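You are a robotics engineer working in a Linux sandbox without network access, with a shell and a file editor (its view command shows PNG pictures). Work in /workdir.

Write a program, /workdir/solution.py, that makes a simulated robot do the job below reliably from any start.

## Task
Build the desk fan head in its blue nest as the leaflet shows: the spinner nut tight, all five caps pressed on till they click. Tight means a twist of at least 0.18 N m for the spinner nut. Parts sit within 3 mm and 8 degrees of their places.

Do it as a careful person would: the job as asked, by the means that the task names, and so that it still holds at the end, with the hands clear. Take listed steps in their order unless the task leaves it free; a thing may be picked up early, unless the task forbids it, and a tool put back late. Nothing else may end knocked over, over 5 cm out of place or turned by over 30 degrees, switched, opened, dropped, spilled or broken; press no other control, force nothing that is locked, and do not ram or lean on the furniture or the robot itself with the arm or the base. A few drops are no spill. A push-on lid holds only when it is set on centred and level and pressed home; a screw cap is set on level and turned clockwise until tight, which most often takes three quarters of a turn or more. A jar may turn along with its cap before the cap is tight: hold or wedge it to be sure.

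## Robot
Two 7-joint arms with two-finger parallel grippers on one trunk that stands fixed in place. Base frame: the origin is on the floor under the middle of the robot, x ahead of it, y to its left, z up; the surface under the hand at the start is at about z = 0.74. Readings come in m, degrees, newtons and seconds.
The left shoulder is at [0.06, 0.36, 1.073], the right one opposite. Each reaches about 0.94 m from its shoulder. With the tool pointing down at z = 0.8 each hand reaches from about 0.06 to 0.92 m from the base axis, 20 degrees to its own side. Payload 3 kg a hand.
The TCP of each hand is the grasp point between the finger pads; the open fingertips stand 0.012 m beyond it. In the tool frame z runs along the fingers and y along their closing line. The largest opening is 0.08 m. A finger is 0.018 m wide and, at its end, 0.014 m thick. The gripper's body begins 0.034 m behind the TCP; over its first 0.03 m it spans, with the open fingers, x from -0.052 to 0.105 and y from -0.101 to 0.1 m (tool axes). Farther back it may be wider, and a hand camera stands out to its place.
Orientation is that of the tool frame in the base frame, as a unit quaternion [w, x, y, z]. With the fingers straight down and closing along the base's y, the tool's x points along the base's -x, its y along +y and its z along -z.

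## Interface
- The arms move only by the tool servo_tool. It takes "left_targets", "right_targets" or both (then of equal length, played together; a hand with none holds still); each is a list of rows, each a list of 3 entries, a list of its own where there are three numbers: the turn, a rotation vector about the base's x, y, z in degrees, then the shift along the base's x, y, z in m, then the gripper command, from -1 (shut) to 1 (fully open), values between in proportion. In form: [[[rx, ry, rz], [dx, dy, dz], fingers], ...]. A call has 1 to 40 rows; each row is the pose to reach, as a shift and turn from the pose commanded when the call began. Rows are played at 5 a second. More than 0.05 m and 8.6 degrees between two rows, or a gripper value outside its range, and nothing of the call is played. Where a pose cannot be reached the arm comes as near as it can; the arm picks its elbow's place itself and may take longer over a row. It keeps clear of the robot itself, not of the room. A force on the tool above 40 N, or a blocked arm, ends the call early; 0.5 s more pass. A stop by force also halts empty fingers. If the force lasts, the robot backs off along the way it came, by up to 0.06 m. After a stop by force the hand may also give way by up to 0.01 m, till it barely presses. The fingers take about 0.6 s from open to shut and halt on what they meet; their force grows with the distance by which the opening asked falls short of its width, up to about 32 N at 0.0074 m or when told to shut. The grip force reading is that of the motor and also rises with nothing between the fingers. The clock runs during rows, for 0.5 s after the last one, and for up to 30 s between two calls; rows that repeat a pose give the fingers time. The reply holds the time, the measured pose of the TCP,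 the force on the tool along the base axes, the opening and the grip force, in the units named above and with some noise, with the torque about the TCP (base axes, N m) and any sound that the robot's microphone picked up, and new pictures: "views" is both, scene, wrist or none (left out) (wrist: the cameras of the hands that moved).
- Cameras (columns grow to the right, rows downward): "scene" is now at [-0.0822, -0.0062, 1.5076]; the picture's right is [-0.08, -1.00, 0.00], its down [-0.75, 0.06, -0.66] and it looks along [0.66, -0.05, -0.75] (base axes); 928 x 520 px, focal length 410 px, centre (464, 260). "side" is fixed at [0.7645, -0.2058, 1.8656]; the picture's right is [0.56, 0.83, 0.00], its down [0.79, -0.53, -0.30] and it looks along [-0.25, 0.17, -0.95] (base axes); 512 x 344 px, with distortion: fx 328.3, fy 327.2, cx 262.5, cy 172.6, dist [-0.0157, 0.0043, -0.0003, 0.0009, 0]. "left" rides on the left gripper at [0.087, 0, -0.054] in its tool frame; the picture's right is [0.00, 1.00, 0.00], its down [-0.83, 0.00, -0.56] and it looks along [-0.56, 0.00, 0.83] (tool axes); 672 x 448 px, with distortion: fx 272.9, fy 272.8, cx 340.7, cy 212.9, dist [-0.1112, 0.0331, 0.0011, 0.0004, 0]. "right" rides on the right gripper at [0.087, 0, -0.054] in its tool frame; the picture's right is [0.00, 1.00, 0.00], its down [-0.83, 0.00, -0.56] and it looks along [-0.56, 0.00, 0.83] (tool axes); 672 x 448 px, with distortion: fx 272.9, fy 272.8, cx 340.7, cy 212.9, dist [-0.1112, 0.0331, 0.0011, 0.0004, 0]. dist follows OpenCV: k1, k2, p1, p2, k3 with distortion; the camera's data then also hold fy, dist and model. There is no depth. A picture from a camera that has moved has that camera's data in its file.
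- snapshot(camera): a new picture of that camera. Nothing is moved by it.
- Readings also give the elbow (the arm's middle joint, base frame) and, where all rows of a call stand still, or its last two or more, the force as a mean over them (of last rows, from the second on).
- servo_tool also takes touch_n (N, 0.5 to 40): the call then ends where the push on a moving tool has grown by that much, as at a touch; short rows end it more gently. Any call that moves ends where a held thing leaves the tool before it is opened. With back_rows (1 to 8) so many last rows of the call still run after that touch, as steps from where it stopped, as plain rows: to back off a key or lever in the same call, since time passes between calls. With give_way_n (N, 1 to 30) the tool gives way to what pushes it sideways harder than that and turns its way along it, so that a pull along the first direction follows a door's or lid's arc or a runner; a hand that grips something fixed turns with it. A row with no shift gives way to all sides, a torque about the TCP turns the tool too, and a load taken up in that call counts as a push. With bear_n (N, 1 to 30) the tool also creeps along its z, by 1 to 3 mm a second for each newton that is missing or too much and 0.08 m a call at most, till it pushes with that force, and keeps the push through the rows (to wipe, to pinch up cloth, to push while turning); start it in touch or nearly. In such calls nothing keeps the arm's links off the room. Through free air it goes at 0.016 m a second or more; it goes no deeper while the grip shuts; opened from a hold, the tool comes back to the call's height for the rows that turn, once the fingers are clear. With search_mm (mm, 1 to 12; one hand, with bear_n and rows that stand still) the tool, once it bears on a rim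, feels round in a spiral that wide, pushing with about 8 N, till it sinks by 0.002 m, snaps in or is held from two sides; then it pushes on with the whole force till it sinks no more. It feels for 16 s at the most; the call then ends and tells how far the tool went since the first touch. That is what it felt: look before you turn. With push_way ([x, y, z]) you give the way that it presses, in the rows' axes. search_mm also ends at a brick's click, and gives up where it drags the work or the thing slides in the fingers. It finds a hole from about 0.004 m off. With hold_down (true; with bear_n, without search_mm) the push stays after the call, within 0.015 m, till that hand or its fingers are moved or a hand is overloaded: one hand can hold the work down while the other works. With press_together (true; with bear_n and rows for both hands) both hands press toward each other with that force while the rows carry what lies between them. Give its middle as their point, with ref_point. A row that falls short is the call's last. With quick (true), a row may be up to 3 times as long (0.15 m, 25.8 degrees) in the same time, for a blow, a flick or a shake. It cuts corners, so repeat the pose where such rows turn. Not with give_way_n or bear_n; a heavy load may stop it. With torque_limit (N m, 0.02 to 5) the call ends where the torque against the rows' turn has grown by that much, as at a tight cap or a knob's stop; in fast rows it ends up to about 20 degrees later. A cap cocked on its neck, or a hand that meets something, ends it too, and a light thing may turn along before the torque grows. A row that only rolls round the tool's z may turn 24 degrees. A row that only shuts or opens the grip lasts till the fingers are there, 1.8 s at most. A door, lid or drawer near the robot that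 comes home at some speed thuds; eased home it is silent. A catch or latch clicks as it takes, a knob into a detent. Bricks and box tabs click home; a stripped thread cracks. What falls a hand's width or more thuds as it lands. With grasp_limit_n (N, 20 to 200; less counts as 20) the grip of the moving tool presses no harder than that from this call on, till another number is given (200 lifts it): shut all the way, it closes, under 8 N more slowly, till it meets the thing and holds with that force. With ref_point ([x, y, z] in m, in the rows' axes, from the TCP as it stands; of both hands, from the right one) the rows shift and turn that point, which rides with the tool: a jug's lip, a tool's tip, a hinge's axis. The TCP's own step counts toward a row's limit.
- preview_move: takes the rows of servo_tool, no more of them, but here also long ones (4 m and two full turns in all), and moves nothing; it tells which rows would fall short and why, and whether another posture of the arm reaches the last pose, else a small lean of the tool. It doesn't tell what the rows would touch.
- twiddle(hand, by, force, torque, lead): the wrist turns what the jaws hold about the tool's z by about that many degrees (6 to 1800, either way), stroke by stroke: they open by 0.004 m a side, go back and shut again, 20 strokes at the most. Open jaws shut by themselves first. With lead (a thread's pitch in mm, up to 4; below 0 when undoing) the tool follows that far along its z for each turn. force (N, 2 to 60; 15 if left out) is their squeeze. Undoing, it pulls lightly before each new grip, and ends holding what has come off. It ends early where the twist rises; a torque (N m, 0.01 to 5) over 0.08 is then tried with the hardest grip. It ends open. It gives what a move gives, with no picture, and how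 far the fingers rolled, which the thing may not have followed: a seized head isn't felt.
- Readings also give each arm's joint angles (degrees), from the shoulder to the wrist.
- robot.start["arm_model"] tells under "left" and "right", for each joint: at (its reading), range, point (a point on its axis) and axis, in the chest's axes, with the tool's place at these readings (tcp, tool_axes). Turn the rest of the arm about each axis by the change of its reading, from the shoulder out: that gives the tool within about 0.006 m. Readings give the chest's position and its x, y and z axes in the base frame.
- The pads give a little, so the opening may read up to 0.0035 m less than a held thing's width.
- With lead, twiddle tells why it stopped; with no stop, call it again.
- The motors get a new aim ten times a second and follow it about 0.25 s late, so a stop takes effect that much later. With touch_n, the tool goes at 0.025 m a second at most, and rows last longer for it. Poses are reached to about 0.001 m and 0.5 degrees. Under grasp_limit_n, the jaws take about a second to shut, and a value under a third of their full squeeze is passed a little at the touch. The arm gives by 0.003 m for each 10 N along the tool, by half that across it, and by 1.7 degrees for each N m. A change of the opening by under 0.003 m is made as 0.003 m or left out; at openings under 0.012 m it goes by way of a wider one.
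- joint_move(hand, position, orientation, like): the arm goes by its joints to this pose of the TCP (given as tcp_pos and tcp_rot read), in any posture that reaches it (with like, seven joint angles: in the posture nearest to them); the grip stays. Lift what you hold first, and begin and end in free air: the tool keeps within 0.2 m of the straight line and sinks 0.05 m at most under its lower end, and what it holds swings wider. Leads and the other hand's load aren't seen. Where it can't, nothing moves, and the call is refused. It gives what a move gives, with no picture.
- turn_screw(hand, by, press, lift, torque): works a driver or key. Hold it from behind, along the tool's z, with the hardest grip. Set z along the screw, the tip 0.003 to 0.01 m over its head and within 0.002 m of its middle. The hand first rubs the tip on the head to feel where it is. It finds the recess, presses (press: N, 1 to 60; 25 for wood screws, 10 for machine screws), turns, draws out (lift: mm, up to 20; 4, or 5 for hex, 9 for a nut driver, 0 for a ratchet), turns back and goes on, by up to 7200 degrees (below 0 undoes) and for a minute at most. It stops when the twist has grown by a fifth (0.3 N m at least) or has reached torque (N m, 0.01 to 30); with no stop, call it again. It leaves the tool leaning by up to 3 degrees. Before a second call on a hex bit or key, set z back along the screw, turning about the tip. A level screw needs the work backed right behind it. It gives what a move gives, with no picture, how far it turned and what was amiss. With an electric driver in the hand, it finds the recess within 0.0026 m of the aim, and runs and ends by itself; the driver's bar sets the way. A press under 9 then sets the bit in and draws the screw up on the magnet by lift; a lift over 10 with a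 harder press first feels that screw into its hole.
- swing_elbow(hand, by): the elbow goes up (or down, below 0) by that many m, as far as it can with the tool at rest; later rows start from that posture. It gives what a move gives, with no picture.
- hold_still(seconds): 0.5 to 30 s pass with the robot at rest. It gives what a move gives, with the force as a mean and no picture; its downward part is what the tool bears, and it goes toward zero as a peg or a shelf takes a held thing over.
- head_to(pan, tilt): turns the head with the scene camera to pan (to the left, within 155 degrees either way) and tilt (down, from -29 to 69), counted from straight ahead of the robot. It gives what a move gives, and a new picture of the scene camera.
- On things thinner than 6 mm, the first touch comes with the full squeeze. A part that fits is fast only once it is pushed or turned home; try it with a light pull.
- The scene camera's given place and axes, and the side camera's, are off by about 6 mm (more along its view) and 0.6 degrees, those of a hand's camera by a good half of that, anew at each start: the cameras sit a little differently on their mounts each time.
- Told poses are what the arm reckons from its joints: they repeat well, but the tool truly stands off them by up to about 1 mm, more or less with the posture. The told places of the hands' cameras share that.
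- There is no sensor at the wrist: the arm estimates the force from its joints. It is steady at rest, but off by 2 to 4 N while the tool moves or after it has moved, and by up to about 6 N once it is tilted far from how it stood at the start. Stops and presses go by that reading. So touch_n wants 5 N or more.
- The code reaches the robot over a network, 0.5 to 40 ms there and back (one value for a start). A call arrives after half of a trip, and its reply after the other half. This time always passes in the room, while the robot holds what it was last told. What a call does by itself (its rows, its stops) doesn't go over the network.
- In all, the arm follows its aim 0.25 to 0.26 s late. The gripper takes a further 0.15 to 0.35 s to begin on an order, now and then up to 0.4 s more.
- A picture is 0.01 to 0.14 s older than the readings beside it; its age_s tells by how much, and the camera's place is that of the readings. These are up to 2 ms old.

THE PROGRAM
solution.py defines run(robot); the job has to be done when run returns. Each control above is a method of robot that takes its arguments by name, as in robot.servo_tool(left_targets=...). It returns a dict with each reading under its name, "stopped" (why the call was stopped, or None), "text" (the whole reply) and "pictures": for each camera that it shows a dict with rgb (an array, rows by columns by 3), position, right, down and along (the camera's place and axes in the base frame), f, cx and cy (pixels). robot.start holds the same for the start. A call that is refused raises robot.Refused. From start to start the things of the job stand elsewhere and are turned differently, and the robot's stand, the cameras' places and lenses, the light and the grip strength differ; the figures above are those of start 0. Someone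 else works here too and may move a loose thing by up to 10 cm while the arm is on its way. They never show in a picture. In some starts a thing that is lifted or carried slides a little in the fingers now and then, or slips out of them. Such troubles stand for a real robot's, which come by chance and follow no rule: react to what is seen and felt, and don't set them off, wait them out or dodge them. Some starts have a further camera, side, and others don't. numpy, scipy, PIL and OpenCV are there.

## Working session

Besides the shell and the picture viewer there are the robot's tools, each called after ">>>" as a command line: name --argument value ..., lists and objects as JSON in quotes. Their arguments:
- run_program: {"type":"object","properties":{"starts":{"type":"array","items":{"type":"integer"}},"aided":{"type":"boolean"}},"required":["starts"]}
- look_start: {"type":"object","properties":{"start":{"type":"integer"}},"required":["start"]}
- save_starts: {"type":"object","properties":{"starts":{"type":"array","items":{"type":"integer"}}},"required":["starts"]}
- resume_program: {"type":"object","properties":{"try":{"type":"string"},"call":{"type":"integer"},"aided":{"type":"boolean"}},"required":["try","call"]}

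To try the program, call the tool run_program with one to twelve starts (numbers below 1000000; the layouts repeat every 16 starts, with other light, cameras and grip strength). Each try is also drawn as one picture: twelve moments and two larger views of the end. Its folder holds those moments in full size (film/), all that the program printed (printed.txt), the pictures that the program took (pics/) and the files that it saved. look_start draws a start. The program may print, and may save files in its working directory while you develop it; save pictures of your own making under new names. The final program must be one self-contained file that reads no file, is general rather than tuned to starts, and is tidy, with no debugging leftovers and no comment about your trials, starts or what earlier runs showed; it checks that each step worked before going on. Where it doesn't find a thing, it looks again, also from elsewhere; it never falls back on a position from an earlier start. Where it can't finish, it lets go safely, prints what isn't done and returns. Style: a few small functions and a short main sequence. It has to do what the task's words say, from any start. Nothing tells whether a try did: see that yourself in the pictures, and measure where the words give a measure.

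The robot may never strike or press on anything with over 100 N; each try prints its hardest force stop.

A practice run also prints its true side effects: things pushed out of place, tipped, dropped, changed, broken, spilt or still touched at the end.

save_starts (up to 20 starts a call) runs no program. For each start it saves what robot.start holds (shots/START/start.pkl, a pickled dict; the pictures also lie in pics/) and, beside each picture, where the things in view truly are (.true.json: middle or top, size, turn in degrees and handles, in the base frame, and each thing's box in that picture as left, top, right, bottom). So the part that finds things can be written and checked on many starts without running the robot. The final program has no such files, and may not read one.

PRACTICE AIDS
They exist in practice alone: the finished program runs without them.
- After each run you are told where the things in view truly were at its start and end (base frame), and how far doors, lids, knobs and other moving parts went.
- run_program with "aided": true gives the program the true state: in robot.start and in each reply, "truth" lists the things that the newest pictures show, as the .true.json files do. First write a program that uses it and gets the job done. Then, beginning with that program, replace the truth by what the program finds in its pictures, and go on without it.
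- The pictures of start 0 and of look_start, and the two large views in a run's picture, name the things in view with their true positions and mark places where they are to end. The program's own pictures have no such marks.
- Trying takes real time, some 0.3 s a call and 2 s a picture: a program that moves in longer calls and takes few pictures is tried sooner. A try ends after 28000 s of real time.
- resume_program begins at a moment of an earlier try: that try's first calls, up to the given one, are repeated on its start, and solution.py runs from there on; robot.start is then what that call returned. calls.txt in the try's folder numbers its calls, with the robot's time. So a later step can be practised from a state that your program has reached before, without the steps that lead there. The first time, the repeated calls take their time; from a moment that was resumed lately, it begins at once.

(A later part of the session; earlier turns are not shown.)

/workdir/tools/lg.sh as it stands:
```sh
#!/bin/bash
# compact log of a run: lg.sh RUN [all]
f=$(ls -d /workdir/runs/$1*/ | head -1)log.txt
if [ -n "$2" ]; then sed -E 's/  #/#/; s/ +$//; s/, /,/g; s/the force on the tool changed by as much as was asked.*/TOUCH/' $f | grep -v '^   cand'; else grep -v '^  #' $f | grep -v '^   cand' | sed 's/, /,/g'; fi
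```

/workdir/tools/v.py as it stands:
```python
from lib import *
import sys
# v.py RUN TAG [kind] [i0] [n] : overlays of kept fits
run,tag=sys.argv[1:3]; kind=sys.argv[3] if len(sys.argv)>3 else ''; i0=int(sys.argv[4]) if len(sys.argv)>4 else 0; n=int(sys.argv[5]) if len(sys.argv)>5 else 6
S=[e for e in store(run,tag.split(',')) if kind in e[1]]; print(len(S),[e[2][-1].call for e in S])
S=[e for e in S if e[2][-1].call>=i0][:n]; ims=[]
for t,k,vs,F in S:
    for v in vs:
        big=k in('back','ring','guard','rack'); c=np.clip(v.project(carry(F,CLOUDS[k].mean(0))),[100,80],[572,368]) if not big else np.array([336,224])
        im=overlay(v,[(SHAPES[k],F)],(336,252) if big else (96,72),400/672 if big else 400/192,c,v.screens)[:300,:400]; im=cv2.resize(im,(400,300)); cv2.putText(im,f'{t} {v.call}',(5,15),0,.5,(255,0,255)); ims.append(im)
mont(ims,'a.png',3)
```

>>> run_program --starts '[17,18,20,21,22,23,24,28]' --aided true

```text
start 17: the program ran to its end; ended at 2403 s after 1360 calls; force stops 1, the hardest at 40 N; side effects: none; picture: runs/031_start17/film.png
truly, at the start (base frame, m): spacer ring middle [0.635, -0.235, 0.744], turned 126.0 degrees; impeller hub middle [0.752, -0.407, 0.746], turned 137.0 degrees; fan blade middle [0.621, 0.216, 0.769], turned 0.0 degrees; fan blade middle [0.715, 0.306, 0.748], turned -159.0 degrees; fan blade middle [0.546, -0.054, 0.746], turned 115.0 degrees; fan blade middle [0.685, 0.111, 0.748], turned -69.0 degrees; fan blade middle [0.705, 0.213, 0.748], turned 178.0 degrees; fan blade middle [0.745, -0.039, 0.748], turned -65.0 degrees; clamp disc middle [0.815, -0.603, 0.744], turned 159.0 degrees; rim ring middle [0.86, 0.105, 0.755], turned -93.0 degrees; wire front guard middle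 [0.909, -0.371, 0.759], turned -94.0 degrees; spinner nut middle [0.654, -0.659, 0.748], turned -158.0 degrees; stud cap middle [0.64, -0.15, 0.747], turned -42.0 degrees; stud cap middle [0.887, -0.171, 0.747], turned -71.0 degrees; stud cap middle [0.587, -0.178, 0.747], turned -46.0 degrees; stud cap middle [0.581, -0.363, 0.747], turned -15.0 degrees
truly, at the end (base frame, m): spacer ring middle [0.754, -0.171, 0.802], turned 109.0 degrees; impeller hub middle [0.755, -0.17, 0.813], turned 151.0 degrees; fan blade middle [0.793, -0.191, 0.826], turned -29.0 degrees; fan blade middle [0.717, -0.149, 0.826], turned 151.0 degrees; fan blade middle [0.718, -0.193, 0.826], turned -149.0 degrees; fan blade middle [0.755, -0.214, 0.826], turned -89.0 degrees; fan blade middle [0.754, -0.127, 0.826], turned 91.0 degrees; fan blade middle [0.792, -0.148, 0.826], turned 31.0 degrees; clamp disc middle [0.755, -0.17, 0.837], turned 140.0 degrees; rim ring middle [0.755, -0.17, 0.829], turned -90.0 degrees; wire front guard middle [0.756, -0.17, 0.863], turned -90.0 degrees; spinner nut middle [0.755, -0.17, 0.85], turned 128.0 degrees; stud cap middle [0.819, -0.106, 0.855], turned -147.0 degrees; stud cap middle [0.691, -0.235, 0.855], turned 4.0 degrees; stud cap middle [0.691, -0.107, 0.855], turned 104.0 degrees; centre cap middle [0.756, -0.17, 0.882], turned 23.0 degrees
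the back is not where it was put; looking again
the right arm refused a move: it found no way there; nothing moved; looking again
the right arm refused a move: it found no way there; nothing moved; looking again
the right arm refused a move: it found no way there; nothing moved; looking again
the fingers did not get hold of the blade; looking again
the blade cannot be set in as it is held; looking again
the fan head is built

start 18: the program ran to its end; ended at 2267 s after 1229 calls; force stops 0; side effects: none; picture: runs/031_start18/film.png
truly, at the start (base frame, m): spacer ring middle [0.556, -0.15, 0.744], turned -115.0 degrees; impeller hub middle [0.597, -0.374, 0.746], turned 89.0 degrees; fan blade middle [0.626, 0.227, 0.752], turned -164.0 degrees; fan blade middle [0.571, 0.165, 0.769], turned 0.0 degrees; fan blade middle [0.532, 0.312, 0.748], turned -102.0 degrees; fan blade middle [0.646, 0.167, 0.748], turned 71.0 degrees; fan blade middle [0.563, -0.318, 0.748], turned 180.0 degrees; fan blade middle [0.571, -0.035, 0.769], turned 0.0 degrees; clamp disc middle [0.735, -0.545, 0.744], turned 107.0 degrees; rim ring middle [0.781, 0.077, 0.755], turned 93.0 degrees; wire front guard middle [0.784, -0.376, 0.759], turned 92.0 degrees; spinner nut middle [0.507, -0.006, 0.748], turned -59.0 degrees; stud cap middle [0.636, -0.303, 0.747], turned 43.0 degrees; stud cap middle [0.523, -0.197, 0.747], turned -140.0 degrees; stud cap middle [0.56, -0.455, 0.747], turned -122.0 degrees; stud cap middle [0.574, -0.105, 0.747], turned 33.0 degrees
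truly, at the end (base frame, m): spacer ring middle [0.705, -0.171, 0.802], turned 35.0 degrees; impeller hub middle [0.705, -0.171, 0.813], turned 89.0 degrees; fan blade middle [0.667, -0.192, 0.826], turned -150.0 degrees; fan blade middle [0.667, -0.148, 0.826], turned 149.0 degrees; fan blade middle [0.742, -0.149, 0.826], turned 30.0 degrees; fan blade middle [0.704, -0.214, 0.826], turned -91.0 degrees; fan blade middle [0.705, -0.127, 0.826], turned 90.0 degrees; fan blade middle [0.742, -0.193, 0.826], turned -31.0 degrees; clamp disc middle [0.705, -0.171, 0.837], turned -76.0 degrees; rim ring middle [0.704, -0.17, 0.829], turned -90.0 degrees; wire front guard middle [0.704, -0.17, 0.863], turned -90.0 degrees; spinner nut middle [0.705, -0.17, 0.85], turned -146.0 degrees; stud cap middle [0.769, -0.234, 0.855], turned 76.0 degrees; stud cap middle [0.768, -0.106, 0.855], turned -79.0 degrees; stud cap middle [0.641, -0.235, 0.855], turned 131.0 degrees; stud cap middle [0.64, -0.107, 0.855], turned -133.0 degrees
the blade cannot be set in as it is held; looking again
the fingers did not get hold of the blade; looking again
no blade can be taken; looking again
the blade is not where it was; looking again
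the right arm refused a move: it found no way there; nothing moved; looking again
the blade cannot be set in as it is held; looking again
the fan head is built

start 20: the program ran to its end; ended at 1695 s after 928 calls; force stops 0; side effects: none; picture: runs/031_start20/film.png
truly, at the start (base frame, m): spacer ring middle [0.597, 0.057, 0.744], turned -155.0 degrees; impeller hub middle [0.592, -0.527, 0.746], turned -142.0 degrees; fan blade middle [0.515, 0.304, 0.751], turned -117.0 degrees; fan blade middle [0.654, 0.359, 0.748], turned -118.0 degrees; fan blade middle [0.466, -0.092, 0.748], turned -95.0 degrees; fan blade middle [0.483, 0.455, 0.748], turned -44.0 degrees; fan blade middle [0.463, 0.129, 0.76], turned 95.0 degrees; fan blade middle [0.608, 0.066, 0.751], turned -37.0 degrees; clamp disc middle [0.418, -0.197, 0.744], turned 66.0 degrees; rim ring middle [0.674, 0.193, 0.755], turned -88.0 degrees; wire front guard middle [0.812, -0.359, 0.759], turned 94.0 degrees; spinner nut middle [0.451, -0.334, 0.748], turned 70.0 degrees; stud cap middle [0.671, -0.193, 0.747], turned -121.0 degrees; stud cap middle [0.49, -0.154, 0.747], turned 18.0 degrees; stud cap middle [0.527, -0.246, 0.747], turned 165.0 degrees; stud cap middle [0.522, -0.206, 0.747], turned -14.0 degrees
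truly, at the end (base frame, m): impeller hub middle [0.605, -0.07, 0.813], turned 152.0 degrees; fan blade middle [0.642, -0.047, 0.826], turned 32.0 degrees; fan blade middle [0.643, -0.091, 0.826], turned -28.0 degrees; fan blade middle [0.603, -0.027, 0.826], turned 92.0 degrees; fan blade middle [0.568, -0.093, 0.826], turned -148.0 degrees; fan blade middle [0.463, 0.129, 0.76], turned 95.0 degrees; fan blade middle [0.567, -0.05, 0.826], turned 152.0 degrees; clamp disc middle [0.418, -0.197, 0.744], turned 66.0 degrees; rim ring middle [0.674, 0.193, 0.755], turned -88.0 degrees; wire front guard middle [0.812, -0.359, 0.759], turned 94.0 degrees; spinner nut middle [0.451, -0.334, 0.748], turned 70.0 degrees; stud cap middle [0.671, -0.193, 0.747], turned -121.0 degrees; stud cap middle [0.49, -0.154, 0.747], turned 18.0 degrees; stud cap middle [0.527, -0.246, 0.747], turned 165.0 degrees; stud cap middle [0.522, -0.206, 0.747], turned -14.0 degrees; centre cap middle [0.593, -0.397, 0.745], turned -138.0 degrees
the fingers did not get hold of the blade; looking again
the fingers did not get hold of the blade; looking again
no blade can be taken; looking again
no blade can be taken; looking again
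no blade can be taken; looking again
no blade can be taken; looking again
no blade can be taken; looking again
no blade can be taken; looking again
no blade can be taken; looking again
no blade can be taken; looking again
no blade can be taken; looking again
no blade can be taken; looking again
not done: blade, disc, nut, ring, guard, stud cap, stud cap, stud cap, stud cap, centre cap

start 21: the program ran to its end; ended at 1440 s after 818 calls; force stops 0; side effects: none; picture: runs/031_start21/film.png
truly, at the start (base frame, m): spacer ring middle [0.831, -0.278, 0.744], turned -15.0 degrees; impeller hub middle [0.615, -0.323, 0.746], turned -101.0 degrees; fan blade middle [0.713, 0.325, 0.748], turned -96.0 degrees; fan blade middle [0.726, 0.031, 0.748], turned -56.0 degrees; fan blade middle [0.833, 0.021, 0.748], turned 12.0 degrees; fan blade middle [0.553, 0.018, 0.748], turned -83.0 degrees; fan blade middle [0.621, 0.066, 0.769], turned 0.0 degrees; fan blade middle [0.697, -0.299, 0.748], turned 99.0 degrees; clamp disc middle [0.621, -0.608, 0.744], turned 169.0 degrees; rim ring middle [0.789, 0.183, 0.755], turned -178.0 degrees; wire front guard middle [0.837, -0.491, 0.759], turned 42.0 degrees; spinner nut middle [0.879, -0.104, 0.748], turned -83.0 degrees; stud cap middle [0.605, -0.165, 0.747], turned 158.0 degrees; stud cap middle [0.596, -0.253, 0.747], turned -45.0 degrees; stud cap middle [0.561, -0.165, 0.747], turned 2.0 degrees; stud cap middle [0.714, -0.244, 0.747], turned 114.0 degrees
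truly, at the end (base frame, m): spacer ring middle [0.755, -0.119, 0.802], turned -90.0 degrees; impeller hub middle [0.755, -0.12, 0.813], turned 156.0 degrees; fan blade middle [0.795, -0.137, 0.826], turned -24.0 degrees; fan blade middle [0.75, -0.077, 0.826], turned 96.0 degrees; fan blade middle [0.833, 0.021, 0.748], turned 12.0 degrees; fan blade middle [0.79, -0.094, 0.826], turned 37.0 degrees; fan blade middle [0.715, -0.102, 0.826], turned 156.0 degrees; fan blade middle [0.76, -0.163, 0.826], turned -84.0 degrees; clamp disc middle [0.621, -0.608, 0.744], turned 169.0 degrees; rim ring middle [0.789, 0.183, 0.755], turned -178.0 degrees; wire front guard middle [0.837, -0.491, 0.759], turned 42.0 degrees; spinner nut middle [0.702, -0.419, 0.748], turned 82.0 degrees; stud cap middle [0.605, -0.165, 0.747], turned 158.0 degrees; stud cap middle [0.596, -0.253, 0.747], turned -45.0 degrees; stud cap middle [0.561, -0.165, 0.747], turned 2.0 degrees; stud cap middle [0.714, -0.244, 0.747], turned 114.0 degrees
the back is not where it was put; looking again
no blade can be taken; looking again
no blade can be taken; looking again
no blade can be taken; looking again
no blade can be taken; looking again
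no blade can be taken; looking again
no blade can be taken; looking again
no blade can be taken; looking again
no blade can be taken; looking again
no blade can be taken; looking again
no blade can be taken; looking again
no blade can be taken; looking again
not done: blade, disc, nut, ring, guard, stud cap, stud cap, stud cap, stud cap, centre cap

start 22: the program ran to its end; ended at 1767 s after 991 calls; force stops 0; side effects: none; picture: runs/031_start22/film.png
truly, at the start (base frame, m): spacer ring middle [0.798, 0.057, 0.744], turned 112.0 degrees; impeller hub middle [0.474, -0.122, 0.746], turned -5.0 degrees; fan blade middle [0.472, 0.348, 0.754], turned -103.0 degrees; fan blade middle [0.538, 0.284, 0.757], turned -37.0 degrees; fan blade middle [0.513, 0.488, 0.748], turned 117.0 degrees; fan blade middle [0.521, 0.215, 0.769], turned 0.0 degrees; fan blade middle [0.521, 0.165, 0.769], turned 0.0 degrees; fan blade middle [0.506, 0.082, 0.75], turned -10.0 degrees; clamp disc middle [0.519, -0.327, 0.744], turned -114.0 degrees; rim ring middle [0.747, 0.298, 0.755], turned 78.0 degrees; wire front guard middle [0.741, -0.304, 0.759], turned -82.0 degrees; spinner nut middle [0.768, -0.146, 0.748], turned -153.0 degrees; stud cap middle [0.549, -0.132, 0.747], turned 48.0 degrees; stud cap middle [0.587, -0.314, 0.747], turned -123.0 degrees; stud cap middle [0.453, 0.176, 0.747], turned -8.0 degrees; stud cap middle [0.676, -0.182, 0.747], turned -44.0 degrees
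truly, at the end (base frame, m): spacer ring middle [0.655, -0.021, 0.802], turned -148.0 degrees; impeller hub middle [0.655, -0.02, 0.813], turned -35.0 degrees; fan blade middle [0.62, 0.005, 0.826], turned 144.0 degrees; fan blade middle [0.694, -0.002, 0.826], turned 25.0 degrees; fan blade middle [0.616, -0.038, 0.826], turned -156.0 degrees; fan blade middle [0.691, -0.045, 0.826], turned -35.0 degrees; fan blade middle [0.659, 0.023, 0.826], turned 85.0 degrees; fan blade middle [0.651, -0.063, 0.826], turned -95.0 degrees; clamp disc middle [0.655, -0.02, 0.837], turned 148.0 degrees; rim ring middle [0.656, -0.02, 0.829], turned 0.0 degrees; wire front guard middle [0.655, -0.021, 0.863], turned 90.0 degrees; spinner nut middle [0.655, -0.02, 0.85], turned 141.0 degrees; stud cap middle [0.715, 0.071, 0.747], turned -114.0 degrees; stud cap middle [0.591, -0.084, 0.855], turned -3.0 degrees; stud cap middle [0.591, 0.044, 0.855], turned 171.0 degrees; stud cap middle [0.719, -0.084, 0.855], turned 44.0 degrees
the disc is not where it was; looking again
the fan head is built

start 23: the program ran to its end; ended at 2490 s after 1382 calls; force stops 0; side effects: none; picture: runs/031_start23/film.png
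truly, at the start (base frame, m): spacer ring middle [0.485, -0.063, 0.744], turned -121.0 degrees; impeller hub middle [0.515, -0.494, 0.746], turned 0.0 degrees; fan blade middle [0.539, 0.315, 0.748], turned -25.0 degrees; fan blade middle [0.495, 0.459, 0.748], turned 51.0 degrees; fan blade middle [0.4, 0.032, 0.748], turned 108.0 degrees; fan blade middle [0.471, 0.165, 0.769], turned 0.0 degrees; fan blade middle [0.57, 0.099, 0.748], turned -130.0 degrees; fan blade middle [0.78, -0.079, 0.748], turned -134.0 degrees; clamp disc middle [0.503, -0.294, 0.744], turned 98.0 degrees; rim ring middle [0.698, 0.244, 0.755], turned 90.0 degrees; wire front guard middle [0.715, -0.394, 0.759], turned 61.0 degrees; spinner nut middle [0.814, -0.175, 0.748], turned -164.0 degrees; stud cap middle [0.668, -0.21, 0.747], turned 157.0 degrees; stud cap middle [0.473, -0.386, 0.747], turned -4.0 degrees; stud cap middle [0.762, -0.133, 0.747], turned -142.0 degrees; stud cap middle [0.496, -0.237, 0.747], turned -93.0 degrees
truly, at the end (base frame, m): spacer ring middle [0.604, -0.07, 0.802], turned -16.0 degrees; impeller hub middle [0.604, -0.07, 0.813], turned 91.0 degrees; fan blade middle [0.567, -0.092, 0.826], turned -150.0 degrees; fan blade middle [0.605, -0.113, 0.826], turned -89.0 degrees; fan blade middle [0.642, -0.091, 0.826], turned -29.0 degrees; fan blade middle [0.642, -0.048, 0.826], turned 31.0 degrees; fan blade middle [0.603, -0.027, 0.826], turned 91.0 degrees; fan blade middle [0.567, -0.049, 0.826], turned 150.0 degrees; clamp disc middle [0.605, -0.07, 0.837], turned 134.0 degrees; rim ring middle [0.604, -0.07, 0.829], turned 0.0 degrees; wire front guard middle [0.605, -0.07, 0.863], turned -90.0 degrees; spinner nut middle [0.605, -0.07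, 0.85], turned 6.0 degrees; stud cap middle [0.669, -0.006, 0.855], turned -97.0 degrees; stud cap middle [0.669, -0.134, 0.855], turned 144.0 degrees; stud cap middle [0.541, -0.006, 0.855], turned 126.0 degrees; stud cap middle [0.541, -0.134, 0.855], turned -138.0 degrees
the fingers did not get hold of the blade; looking again
the fingers did not get hold of the blade; looking again
the blade cannot be set in as it is held; looking again
the blade has slipped out of the fingers; looking again
the fingers did not get hold of the blade; looking again
the blade has slipped out of the fingers; looking again
the stud cap is not where it was; looking again
the fan head is built

start 24: the program ran to its end; ended at 1803 s after 999 calls; force stops 0; side effects: none; picture: runs/031_start24/film.png
truly, at the start (base frame, m): spacer ring middle [0.443, -0.329, 0.744], turned 170.0 degrees; impeller hub middle [0.515, -0.556, 0.746], turned 169.0 degrees; fan blade middle [0.495, 0.29, 0.756], turned -16.0 degrees; fan blade middle [0.483, 0.416, 0.748], turned -54.0 degrees; fan blade middle [0.617, 0.346, 0.748], turned -147.0 degrees; fan blade middle [0.632, 0.296, 0.748], turned -7.0 degrees; fan blade middle [0.465, -0.129, 0.748], turned -15.0 degrees; fan blade middle [0.471, 0.065, 0.769], turned 0.0 degrees; clamp disc middle [0.625, -0.224, 0.744], turned 150.0 degrees; rim ring middle [0.662, 0.138, 0.755], turned 20.0 degrees; wire front guard middle [0.686, -0.399, 0.759], turned -174.0 degrees; spinner nut middle [0.779, -0.22, 0.748], turned 177.0 degrees; stud cap middle [0.45, -0.054, 0.747], turned 45.0 degrees; stud cap middle [0.477, -0.286, 0.747], turned -114.0 degrees; stud cap middle [0.526, 0.14, 0.747], turned -129.0 degrees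; stud cap middle [0.513, -0.341, 0.747], turned 17.0 degrees
truly, at the end (base frame, m): spacer ring middle [0.605, -0.07, 0.802], turned -27.0 degrees; impeller hub middle [0.605, -0.07, 0.813], turned -150.0 degrees; fan blade middle [0.567, -0.049, 0.826], turned 150.0 degrees; fan blade middle [0.642, -0.049, 0.826], turned 30.0 degrees; fan blade middle [0.605, -0.027, 0.826], turned 90.0 degrees; fan blade middle [0.567, -0.092, 0.826], turned -150.0 degrees; fan blade middle [0.605, -0.113, 0.826], turned -90.0 degrees; fan blade middle [0.642, -0.092, 0.826], turned -30.0 degrees; clamp disc middle [0.605, -0.07, 0.837], turned -78.0 degrees; rim ring middle [0.604, -0.07, 0.829], turned 0.0 degrees; wire front guard middle [0.605, -0.069, 0.863], turned 90.0 degrees; spinner nut middle [0.605, -0.07, 0.85], turned -109.0 degrees; stud cap middle [0.669, -0.134, 0.855], turned -166.0 degrees; stud cap middle [0.541, -0.134, 0.855], turned -174.0 degrees; stud cap middle [0.669, -0.006, 0.855], turned 97.0 degrees; stud cap middle [0.541, -0.006, 0.855], turned -157.0 degrees
the blade cannot be set in as it is held; looking again
the fan head is built

start 28: the program ran to its end; ended at 120 s after 58 calls; force stops 0; side effects: fh back is still touched; picture: runs/031_start28/film.png
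truly, at the start (base frame, m): spacer ring middle [0.846, -0.241, 0.744], turned 132.0 degrees; impeller hub middle [0.903, -0.139, 0.746], turned -74.0 degrees; fan blade middle [0.646, 0.444, 0.748], turned -5.0 degrees; fan blade middle [0.743, 0.378, 0.748], turned -95.0 degrees; fan blade middle [0.621, 0.215, 0.769], turned 0.0 degrees; fan blade middle [0.715, 0.246, 0.748], turned 70.0 degrees; fan blade middle [0.721, 0.077, 0.748], turned 64.0 degrees; fan blade middle [0.654, 0.077, 0.756], turned 107.0 degrees; clamp disc middle [0.749, -0.558, 0.744], turned 20.0 degrees; rim ring middle [0.868, 0.19, 0.755], turned -174.0 degrees; wire front guard middle [0.843, -0.381, 0.759], turned 6.0 degrees; spinner nut middle [0.627, -0.523, 0.748], turned -71.0 degrees; stud cap middle [0.61, -0.162, 0.747], turned -94.0 degrees; stud cap middle [0.747, 0.149, 0.747], turned 64.0 degrees; stud cap middle [0.697, -0.341, 0.747], turned -70.0 degrees; stud cap middle [0.638, -0.004, 0.747], turned 134.0 degrees
truly, at the end (base frame, m): spacer ring middle [0.846, -0.241, 0.744], turned 132.0 degrees; impeller hub middle [0.903, -0.139, 0.746], turned -74.0 degrees; fan blade middle [0.646, 0.444, 0.748], turned -5.0 degrees; fan blade middle [0.743, 0.378, 0.748], turned -95.0 degrees; fan blade middle [0.621, 0.215, 0.769], turned 0.0 degrees; fan blade middle [0.715, 0.246, 0.748], turned 70.0 degrees; fan blade middle [0.721, 0.077, 0.748], turned 64.0 degrees; fan blade middle [0.654, 0.077, 0.756], turned 107.0 degrees; clamp disc middle [0.749, -0.558, 0.744], turned 20.0 degrees; rim ring middle [0.868, 0.19, 0.755], turned -174.0 degrees; wire front guard middle [0.843, -0.381, 0.759], turned 6.0 degrees; spinner nut middle [0.627, -0.523, 0.748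], turned -71.0 degrees; stud cap middle [0.61, -0.162, 0.747], turned -94.0 degrees; stud cap middle [0.747, 0.149, 0.747], turned 64.0 degrees; stud cap middle [0.697, -0.341, 0.747], turned -70.0 degrees; stud cap middle [0.638, -0.004, 0.747], turned 134.0 degrees
there is no free spot for the back; looking again
there is no free spot for the back; looking again
there is no free spot for the back; looking again
there is no free spot for the back; looking again
there is no free spot for the back; looking again
there is no free spot for the back; looking again
there is no free spot for the back; looking again
there is no free spot for the back; looking again
there is no free spot for the back; looking again
there is no free spot for the back; looking again
there is no free spot for the back; looking again
there is no free spot for the back; looking again
not done: back, spacer, hub, blade, blade, blade, blade, blade, blade, disc, nut, ring, guard, stud cap, stud cap, stud cap, stud cap, centre cap
```

```bash
cd /workdir; tools/lg.sh 031_start22 | cut -c1-170 | tail -75 | grep -v "^survey\|near"
```

```text
  load guard [0.9,0.9,0.6] [-0.2,0.8,-0.9] 0.6 w 35.1 tcp [-1.4,-1.3,36.3] [-134.5,1.4,-180.0]
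      true [-0.8,-0.1,1.8] tilt 0 1
  load guard [-0.0,0.1,-0.1] [0.0,-0.0,-0.1] 0.59 w 35.1 tcp [-1.3,-1.4,36.4] [-134.6,1.4,180.0]
      true [-0.7,-0.7,2.3] tilt 1 0
  base back [0.2,0.1,-0.7] [-0.1,-0.1,0.0] 0.56 3 0.0
  sink -0.7 [-0.8,0.2]
  seated guard [0.5,1.2,0.5] [-0.2,-0.1,0.1] 0.77 True
      true [-0.4,-1.6,0.8] tilt 0 0
--- call 788 t 1425
TAKE stud cap right 0.0 setting_grips guard [585.9,-312.9,757.0] [105.0,0.0,-180.0]
  see stud cap [1.2,-1.6,-0.4] [0.0,-0.0,-0.0] 0.89 0.93 3 [587.1,-314.5,739.5] [0.0,-0.0,-0.0]
      true [-0.1,0.5,0.5] tilt 0 0
  shut 13.1 [11.5,16.0]
  load stud cap [0.7,0.1,-0.3] [-0.0,-0.9,0.0] 0.91 w 13.1 tcp [-0.1,-0.1,17.0] [179.8,-0.7,179.9]
      true [-1.0,-0.3,1.0] tilt 0 1
  load stud cap [-0.4,-0.0,0.2] [0.0,0.1,-0.0] 0.87 w 13.1 tcp [0.3,-0.1,16.8] [179.8,-0.5,179.9]
      true [-1.6,-0.7,0.5] tilt 1 0
  base guard [-0.0,0.3,0.6] [-0.3,-0.0,-0.0] 0.68 3 0.0
  sink -1.3 [-0.0,0.2]
  click 16 107.0
  seated stud cap [-0.5,-0.4,0.5] [-0.2,-0.2,0.5] 0.84 True
      true [-0.2,-0.3,-0.2] tilt 0 1
--- call 826 t 1497
TAKE stud cap right 0.1 setting_grips guard [673.9,-181.0,756.3] [-120.0,0.0,-180.0]
  see stud cap [2.0,0.7,-0.1] [0.0,-0.0,0.0] 0.9 0.9 3 [675.9,-180.3,739.3] [0.0,-0.0,0.0]
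      true [0.1,-1.7,0.7] tilt 0 0
  shut 13.0 [11.5,16.0]
  load stud cap [0.4,0.1,-0.3] [0.0,-0.4,0.0] 0.88 w 13.0 tcp [-0.4,-0.0,16.9] [179.8,-0.2,-179.9]
      true [-2.2,-0.4,0.8] tilt 0 0
  load stud cap [-0.3,-0.1,0.1] [-0.0,0.0,-0.0] 0.8 w 13.0 tcp [-0.2,0.0,16.8] [179.8,-0.2,-179.9]
      true [-2.3,-0.3,1.1] tilt 1 0
  base guard [0.2,0.9,0.0] [0.4,-0.1,0.0] 0.74 3 0.1
  sink -0.2 [0.2,0.2]
  click 20 104.5
  seated stud cap [-0.1,-0.0,1.1] [0.1,-0.4,-0.1] 0.92 True
      true [-1.0,-0.3,-0.7] tilt 0 1
--- call 865 t 1561
TAKE stud cap right 0.1 setting_grips guard [453.2,175.9,757.0] [150.0,-0.0,-180.0]
  see stud cap [0.1,-0.3,-0.5] [0.0,-0.0,-0.0] 0.83 0.9 3 [453.3,175.6,739.6] [0.0,-0.0,-0.0]
      true [-0.3,0.4,0.4] tilt 0 0
  shut 12.8 [11.5,16.0]
  load stud cap [0.4,-0.0,-0.4] [-0.0,-0.8,-0.0] 0.78 w 12.8 tcp [0.1,0.0,17.4] [-179.9,-0.6,-180.0]
      true [-0.6,0.7,1.2] tilt 0 1
  load stud cap [0.4,0.1,-0.2] [0.0,-0.3,0.0] 0.8 w 12.8 tcp [-0.2,-0.0,17.6] [-179.9,-0.9,-180.0]
      true [-2.0,-0.1,1.2] tilt 1 0
  base guard [1.0,1.8,-0.5] [-0.0,0.1,0.0] 0.72 3 0.1
  sink -1.2 [0.1,-0.4]
  click 24 102.8
  seated stud cap [-0.1,0.4,-0.3] [0.1,0.1,-0.1] 0.84 True
      true [-2.0,-0.3,1.0] tilt 0 0
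--- call 905 t 1631
TAKE stud cap right 0.7 setting_grips guard [547.0,-131.3,758.3] [-135.0,8.0,180.0]
  see stud cap [2.0,0.6,-0.7] [-0.0,-0.0,0.0] 0.9 0.93 3 [549.0,-130.8,739.5] [-0.0,-0.0,0.0]
      true [0.0,-1.2,0.5] tilt 0 0
  shut 13.1 [11.5,16.0]
  load stud cap [-0.2,0.0,0.0] [0.0,-0.0,0.0] 0.87 w 13.1 tcp [0.1,-0.0,18.2] [179.8,8.0,-179.9]
      true [-0.6,-0.7,0.1] tilt 0 0
  load stud cap [0.6,0.1,-0.2] [0.0,-0.2,0.1] 0.88 w 13.1 tcp [-0.4,-0.1,18.4] [179.8,7.8,-179.8]
      true [-1.4,-0.9,0.9] tilt 0 0
  base guard [0.5,1.0,0.1] [-0.9,-0.1,0.1] 0.31 3 0.3
  sink 1.4 [0.5,-0.0]
  seated stud cap [-0.1,-0.1,-0.1] [-0.0,-0.1,0.1] 0.01 False
      true [13.7,22.9,-107.4] tilt 87 0
--- call 946 t 1693
TAKE centre cap right 0.0 setting_grips guard [675.0,-465.9,753.8] [-15.0,0.0,-180.0]
  see centre cap [0.6,-0.5,0.6] [-0.0,0.0,-0.0] 0.9 0.95 3 [675.6,-466.4,739.8] [-0.0,0.0,-0.0]
  shut 32.6 [31.5,36.0]
  load centre cap [0.0,0.0,0.2] [-0.0,-2.5,0.0] 0.8 w 32.6 tcp [0.3,-0.0,14.7] [179.9,-2.5,-180.0]
  load centre cap [-0.8,-0.0,0.4] [0.0,1.0,0.0] 0.87 w 32.6 tcp [0.9,0.0,14.3] [179.9,-1.6,-180.0]
  base guard [-0.3,-0.4,0.2] [0.1,-0.1,0.2] 0.3 3 0.0
  sink 3.5 [0.4,-0.0]
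  searched -1.3 [1.3,-2.2]
  click 20 136.0
  seated centre cap [2.4,-1.9,1.3] [-0.2,-0.3,-0.2] 0.95 True
cpu 140 calls 991 t 1767
```

```bash
cd /workdir; tools/lg.sh 031_start22 all | sed -n '/--- call 905/,/--- call 946/p' | cut -c1-230 | tail -26; cd tools; python3 v.py 031_start22 base,seated '' 880 4
```

```text
  load stud cap [-0.2,0.0,0.0] [0.0,-0.0,0.0] 0.87 w 13.1 tcp [0.1,-0.0,18.2] [179.8,8.0,-179.9]
      true [-0.6,-0.7,0.1] tilt 0 0
#926 joi r t1664 p[715.2,45.8,989.3] F[0.2,-1.2,2.5] w13.1
#927 ser r t1665 p[715.3,45.8,929.9] F[0.9,0.6,1.6] w13.1
#928 ser r t1668 p[716.1,45.6,886.5] F[0.8,0.7,2.9] w13.1 {'touch_n': 10}
#929 ser r t1669 p[787.6,40.4,895.9] F[-1.6,0.1,1.7] w13.1
#931 ser r t1671 p[715.3,45.5,886.2] F[0.7,1.4,1.0] w13.1
#932 ser r t1672 p[730.3,89.1,895.9] F[-1.8,0.5,1.0] w13.1
#934 ser r t1673 p[715.4,45.2,886.5] F[-0.2,2.3,1.2] w13.1
  load stud cap [0.6,0.1,-0.2] [0.0,-0.2,0.1] 0.88 w 13.1 tcp [-0.4,-0.1,18.4] [179.8,7.8,-179.8]
      true [-1.4,-0.9,0.9] tilt 0 0
  base guard [0.5,1.0,0.1] [-0.9,-0.1,0.1] 0.31 3 0.3
#936 ser r t1674 p[715.6,44.4,886.4] F[0.0,2.1,0.8] w13.1
#937 ser r t1677 p[715.8,44.7,873.0] F[-1.1,0.0,4.8] w13.1 {'touch_n': 6}
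  sink 1.4 [0.5,-0.0]
#938 ser r t1679 p[716.4,45.2,871.6] F[-0.8,1.7,10.8] w13.1 {'bear_n': 12,'push_way': [0,0,-1]}
#939 ser r t1681 p[717.2,45.3,863.7] F[0.6,-0.3,15.0] w13.0 {'bear_n': 16,'push_way': [0,0,-1]}
#940 ser r t1683 p[718.0,45.6,862.5] F[0.6,0.8,20.2] w13.0 {'bear_n': 20,'push_way': [0,0,-1]}
#941 ser r t1685 p[718.5,45.9,862.1] F[-0.8,0.0,23.4] w13.0 {'bear_n': 24,'push_way': [0,0,-1]}
#942 ser r t1687 p[718.6,46.1,862.1] F[0.0,-0.5,27.6] w13.0 {'bear_n': 28,'push_way': [0,0,-1]}
#943 ser r t1690 p[718.3,45.7,863.3] F[0.3,0.5,0.7] w18.0
#944 ser r t1692 p[717.4,46.2,861.0] F[4.0,3.3,7.5] w17.8
#945 ser r t1693 p[715.2,44.9,886.3] F[-0.5,0.8,0.1] w17.8  heard: thud
  seated stud cap [-0.1,-0.1,-0.1] [-0.0,-0.1,0.1] 0.01 False
      true [13.7,22.9,-107.4] tilt 87 0
--- call 946 t 1693
42 [68, 74, 104, 110, 141, 147, 177, 183, 219, 228, 258, 265, 333, 339, 369, 376, 444, 450, 480, 486, 554, 563, 593, 599, 665, 672, 702, 713, 744, 750, 782, 788, 818, 826, 856, 865, 895, 905, 935, 946, 976, 988]
```

View /workdir/tmp/a.png

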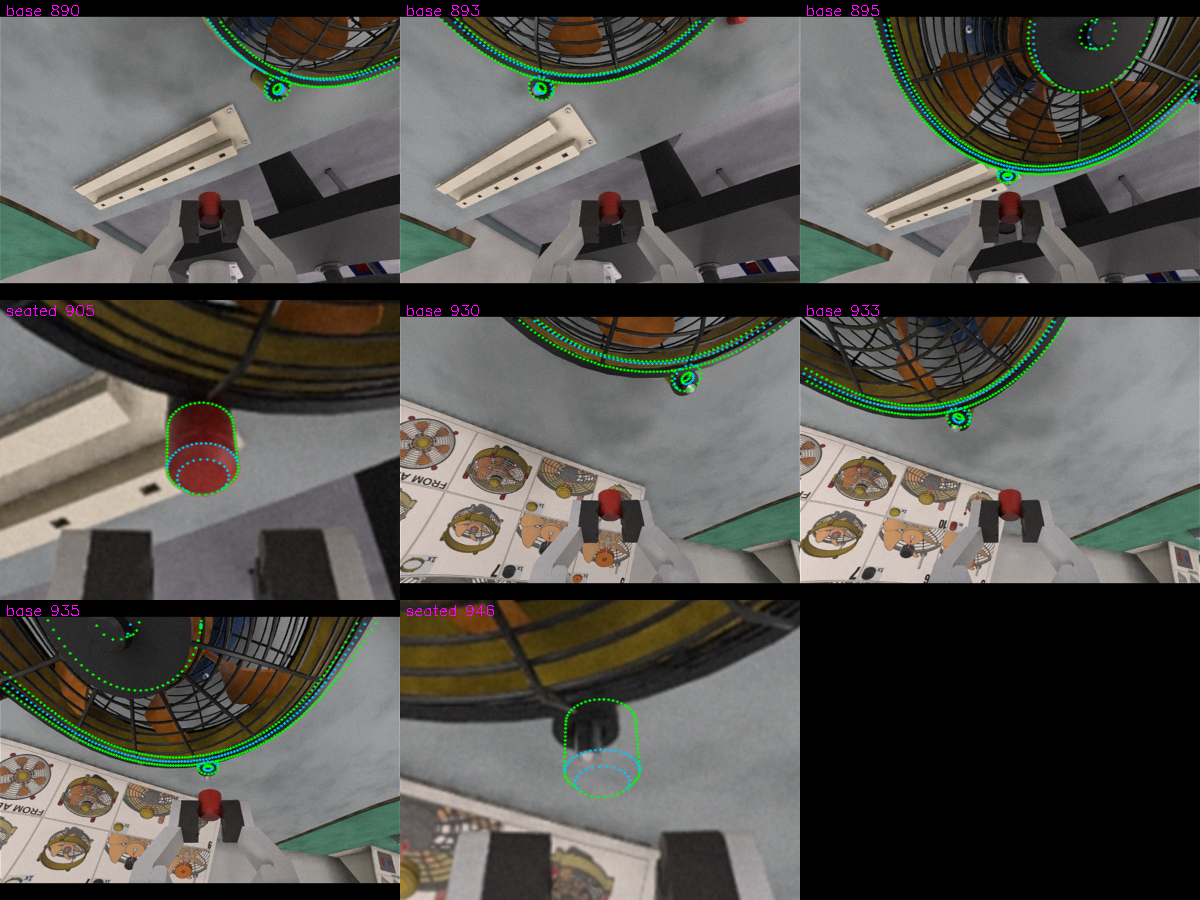

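```bash
cd /workdir; for s in 17 18 22 23 24; do echo == $s; tools/lg.sh 031_start$s | grep "click\|tight\|searched" | tr -s ' ' | tr '\n' ';'; echo; tools/lg.sh 031_start$s | grep "  base" | awk '{printf "%s %s; ", $2, $5}'; echo;  tools/lg.sh 031_start$s | grep "  seated" | awk '{printf "%s %s; ", $2, $(NF-1)}'; echo; done; tools/lg.sh 031_start23 all | grep -B14 -A1 "FAILED the blade has slipped" | cut -c1-200
```

```text
== 17
 searched -1.1 [-2.3,-0.5]; searched -1.4 [-2.0,-0.0]; searched -1.0 [-1.5,-0.1]; searched -0.1 [-1.8,0.2]; tight 101.1; click 16 105.5; click 16 105.1; click 16 106.2; click 16 105.1; click 12 136.0;
nest 0.73; back 0.78; back 0.68; rack 0.79; hub 0.91; rack 0.75; hub 0.66; rack 0.74; rack 0.84; hub 0.86; rack 0.77; hub 0.85; rack 0.78; rack 0.82; hub 0.86; rack 0.59; hub 0.77; back 0.78; back 0.75; back 0.75; back 0.57; guard 0.78; guard 0.73; guard 0.79; guard 0.63; guard 0.67; 
back 0.88; spacer 0.91; hub 0.88; blade 0.83; blade 0.83; blade 0.54; blade 0.77; blade 0.69; blade 0.79; blade 0.68; blade 0.57; blade 0.82; blade 0.74; blade 0.62; blade 0.83; blade 0.52; blade 0.85; disc 0.62; nut 0.82; ring 0.83; guard 0.7; stud 0.89; stud 0.86; stud 0.78; stud 0.83; centre 0.93; 
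== 18
 searched -1.6 [-1.8,0.2]; searched -1.2 [-2.1,0.5]; searched -1.8 [-1.2,-0.2]; searched -1.5 [-1.8,0.1]; tight 100.8; click 16 107.3; click 20 105.8; click 16 105.9; click 24 104.8; click 12 136.4;
back 0.77; back 0.73; hub 0.92; hub 0.85; rack 0.76; hub 0.8; rack 0.81; hub 0.78; rack 0.86; hub 0.76; rack 0.77; hub 0.86; back 0.71; back 0.71; back 0.75; back 0.58; guard 0.75; guard 0.7; guard 0.64; guard 0.71; guard 0.34; 
spacer 0.91; hub 0.9; blade 0.7; blade 0.66; blade 0.65; blade 0.71; blade 0.68; blade 0.68; blade 0.74; blade 0.69; blade 0.77; blade 0.65; disc 0.59; nut 0.8; ring 0.66; guard 0.74; stud 0.81; stud 0.75; stud 0.86; stud 0.82; centre 0.97; 
== 22
 searched -1.9 [-2.7,0.9]; searched -1.3 [-1.6,0.3]; tight 101.1; click 16 107.0; click 20 104.5; click 24 102.8; searched -1.3 [1.3,-2.2]; click 20 136.0;
back 0.83; back 0.79; hub 0.93; hub 0.88; rack 0.82; hub 0.88; rack 0.78; hub 0.87; rack 0.8; hub 0.7; rack 0.76; hub 0.84; back 0.72; back 0.66; back 0.78; back 0.56; guard 0.68; guard 0.74; guard 0.72; guard 0.31; guard 0.3; 
spacer 0.89; hub 0.83; blade 0.86; blade 0.8; blade 0.61; blade 0.65; blade 0.61; blade 0.6; blade 0.56; blade 0.79; blade 0.58; blade 0.8; disc 0.58; nut 0.85; ring 0.76; guard 0.77; stud 0.84; stud 0.92; stud 0.84; stud 0.01; centre 0.95; 
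== 23
 searched -1.6 [-1.2,0.2]; searched -1.7 [-1.7,0.4]; searched 3.7 [-2.2,0.9]; searched -1.2 [-4.5,0.5]; tight 103.3; click 20 104.8; click 16 105.7; click 16 105.9; click 16 105.9; click 12 136.8;
back 0.87; back 0.81; hub 0.94; rack 0.84; hub 0.91; rack 0.87; hub 0.83; rack 0.75; hub 0.84; rack 0.87; rack 0.92; hub 0.8; rack 0.8; hub 0.86; back 0.7; back 0.75; back 0.75; back 0.6; guard 0.78; guard 0.76; guard 0.77; guard 0.66; guard 0.63; 
spacer 0.91; hub 0.91; blade 0.76; blade 0.8; blade 0.76; blade 0.39; blade 0.68; blade 0.73; blade 0.79; blade 0.88; blade 0.63; blade 0.8; blade 0.72; disc 0.64; nut 0.77; ring 0.77; guard 0.77; stud 0.89; stud 0.89; stud 0.88; stud 0.88; centre 0.94; 
== 24
 searched -1.5 [-1.7,-0.2]; searched -1.7 [-1.4,0.3]; searched -1.8 [-0.7,0.2]; searched -1.8 [-1.2,0.4]; searched -2.0 [-2.5,-0.8]; searched 0.1 [0.3,0.4]; tight 105.0; click 16 105.1; click 16 106.6; click 24 105.3; click 20 105.5; click 12 136.6;
back 0.82; back 0.8; hub 0.87; rack 0.81; hub 0.89; rack 0.74; hub 0.85; rack 0.82; hub 0.82; rack 0.82; hub 0.8; rack 0.87; hub 0.71; back 0.77; back 0.72; back 0.78; back 0.64; guard 0.71; guard 0.71; guard 0.67; guard 0.58; guard 0.66; 
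spacer 0.9; hub 0.83; blade 0.78; blade 0.61; blade 0.68; blade 0.6; blade 0.59; blade 0.67; blade 0.61; blade 0.6; blade 0.69; blade 0.76; blade 0.69; disc 0.6; nut 0.82; ring 0.65; guard 0.78; stud 0.79; stud 0.84; stud 0.9; stud 0.79; centre 0.95; 
#610 ser l t1049 p[575.7,399.3,799.2] F[0.2,1.4,2.0] w31.6
#611 ser l t1052 p[575.7,398.8,754.4] F[-0.5,1.6,2.5] w31.6 {'touch_n': 7}
#612 ser l t1054 p[575.7,398.8,754.4] F[-0.3,1.4,2.6] w12.0
  shut 12.0 [10.0,13.0]
  load blade [2.8,-5.4,9.0] [1.6,3.3,43.9] 0.59 w 12.0 tcp [3.3,-0.1,-3.8] [-179.1,20.6,179.6]
      true [-3.5,-0.2,-0.4] tilt 21 21
#614 ser l t1056 p[575.7,398.8,754.4] F[-0.5,1.4,2.5] w15.0
#615 ser l t1057 p[575.2,391.7,764.2] F[0.1,3.1,1.4] w15.1
#616 ser l t1060 p[575.3,391.7,764.2] F[-0.1,3.2,1.6] w12.0
  shut 12.0 [10.0,13.0]
  load blade [1.9,-0.5,-1.7] [1.3,-3.9,-0.3] 0.61 w 12.0 tcp [5.5,0.1,8.9] [179.7,16.7,179.3]
      true [-0.3,-0.1,0.1] tilt 16 17
#618 ser l t1060 p[575.5,392.0,778.3] F[1.2,2.0,2.7] w12.0
#619 ser l t1062 p[574.8,392.1,892.7] F[0.3,1.8,1.8] w0.0  stopped in row 5 (left hand): the held thing left the tool; the commanded pose is now the measured one
FAILED the blade has slipped out of the fingers
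#620 ser l t1063 p[574.8,391.9,893.1] F[0.3,2.1,2.1] w9.9
--
#853 ser l t1470 p[544.6,100.2,801.1] F[2.5,-0.1,3.2] w67.3 {'touch_n': 10}
#854 ser l t1472 p[616.2,105.7,811.5] F[1.6,1.3,4.0] w67.3
#856 ser l t1474 p[544.5,99.9,801.1] F[2.5,-0.1,3.9] w67.3
#857 ser l t1475 p[567.5,168.8,810.9] F[3.1,1.3,3.2] w67.3
#859 ser l t1477 p[544.7,100.4,801.5] F[2.3,1.3,4.1] w67.3
  see blade [-1.2,1.1,-0.1] [-0.3,0.5,1.4] 0.82 0.84 3 [566.7,89.3,754.1] [173.4,5.0,135.7]
      true [-0.0,0.1,-0.5] tilt 136 135
#861 ser l t1479 p[544.7,100.4,801.5] F[2.4,1.2,4.2] w67.3
#862 ser l t1480 p[545.8,100.7,801.2] F[2.1,1.5,3.4] w67.3
#863 ser l t1483 p[545.4,100.7,756.4] F[1.2,0.9,3.7] w67.3 {'touch_n': 7}
#864 ser l t1485 p[545.4,100.6,756.5] F[1.3,1.0,3.8] w59.8
  shut 59.8 [23.6,67.4]
#865 ser l t1486 p[545.3,100.8,771.3] F[2.1,-0.6,4.3] w59.8
#866 ser l t1488 p[546.0,100.6,901.3] F[1.7,0.7,3.3] w0.0  stopped in row 5 (left hand): the held thing left the tool; the commanded pose is now the measured one
FAILED the blade has slipped out of the fingers
#867 ser l t1489 p[546.0,100.6,901.2] F[1.6,0.5,3.2] w9.9
```

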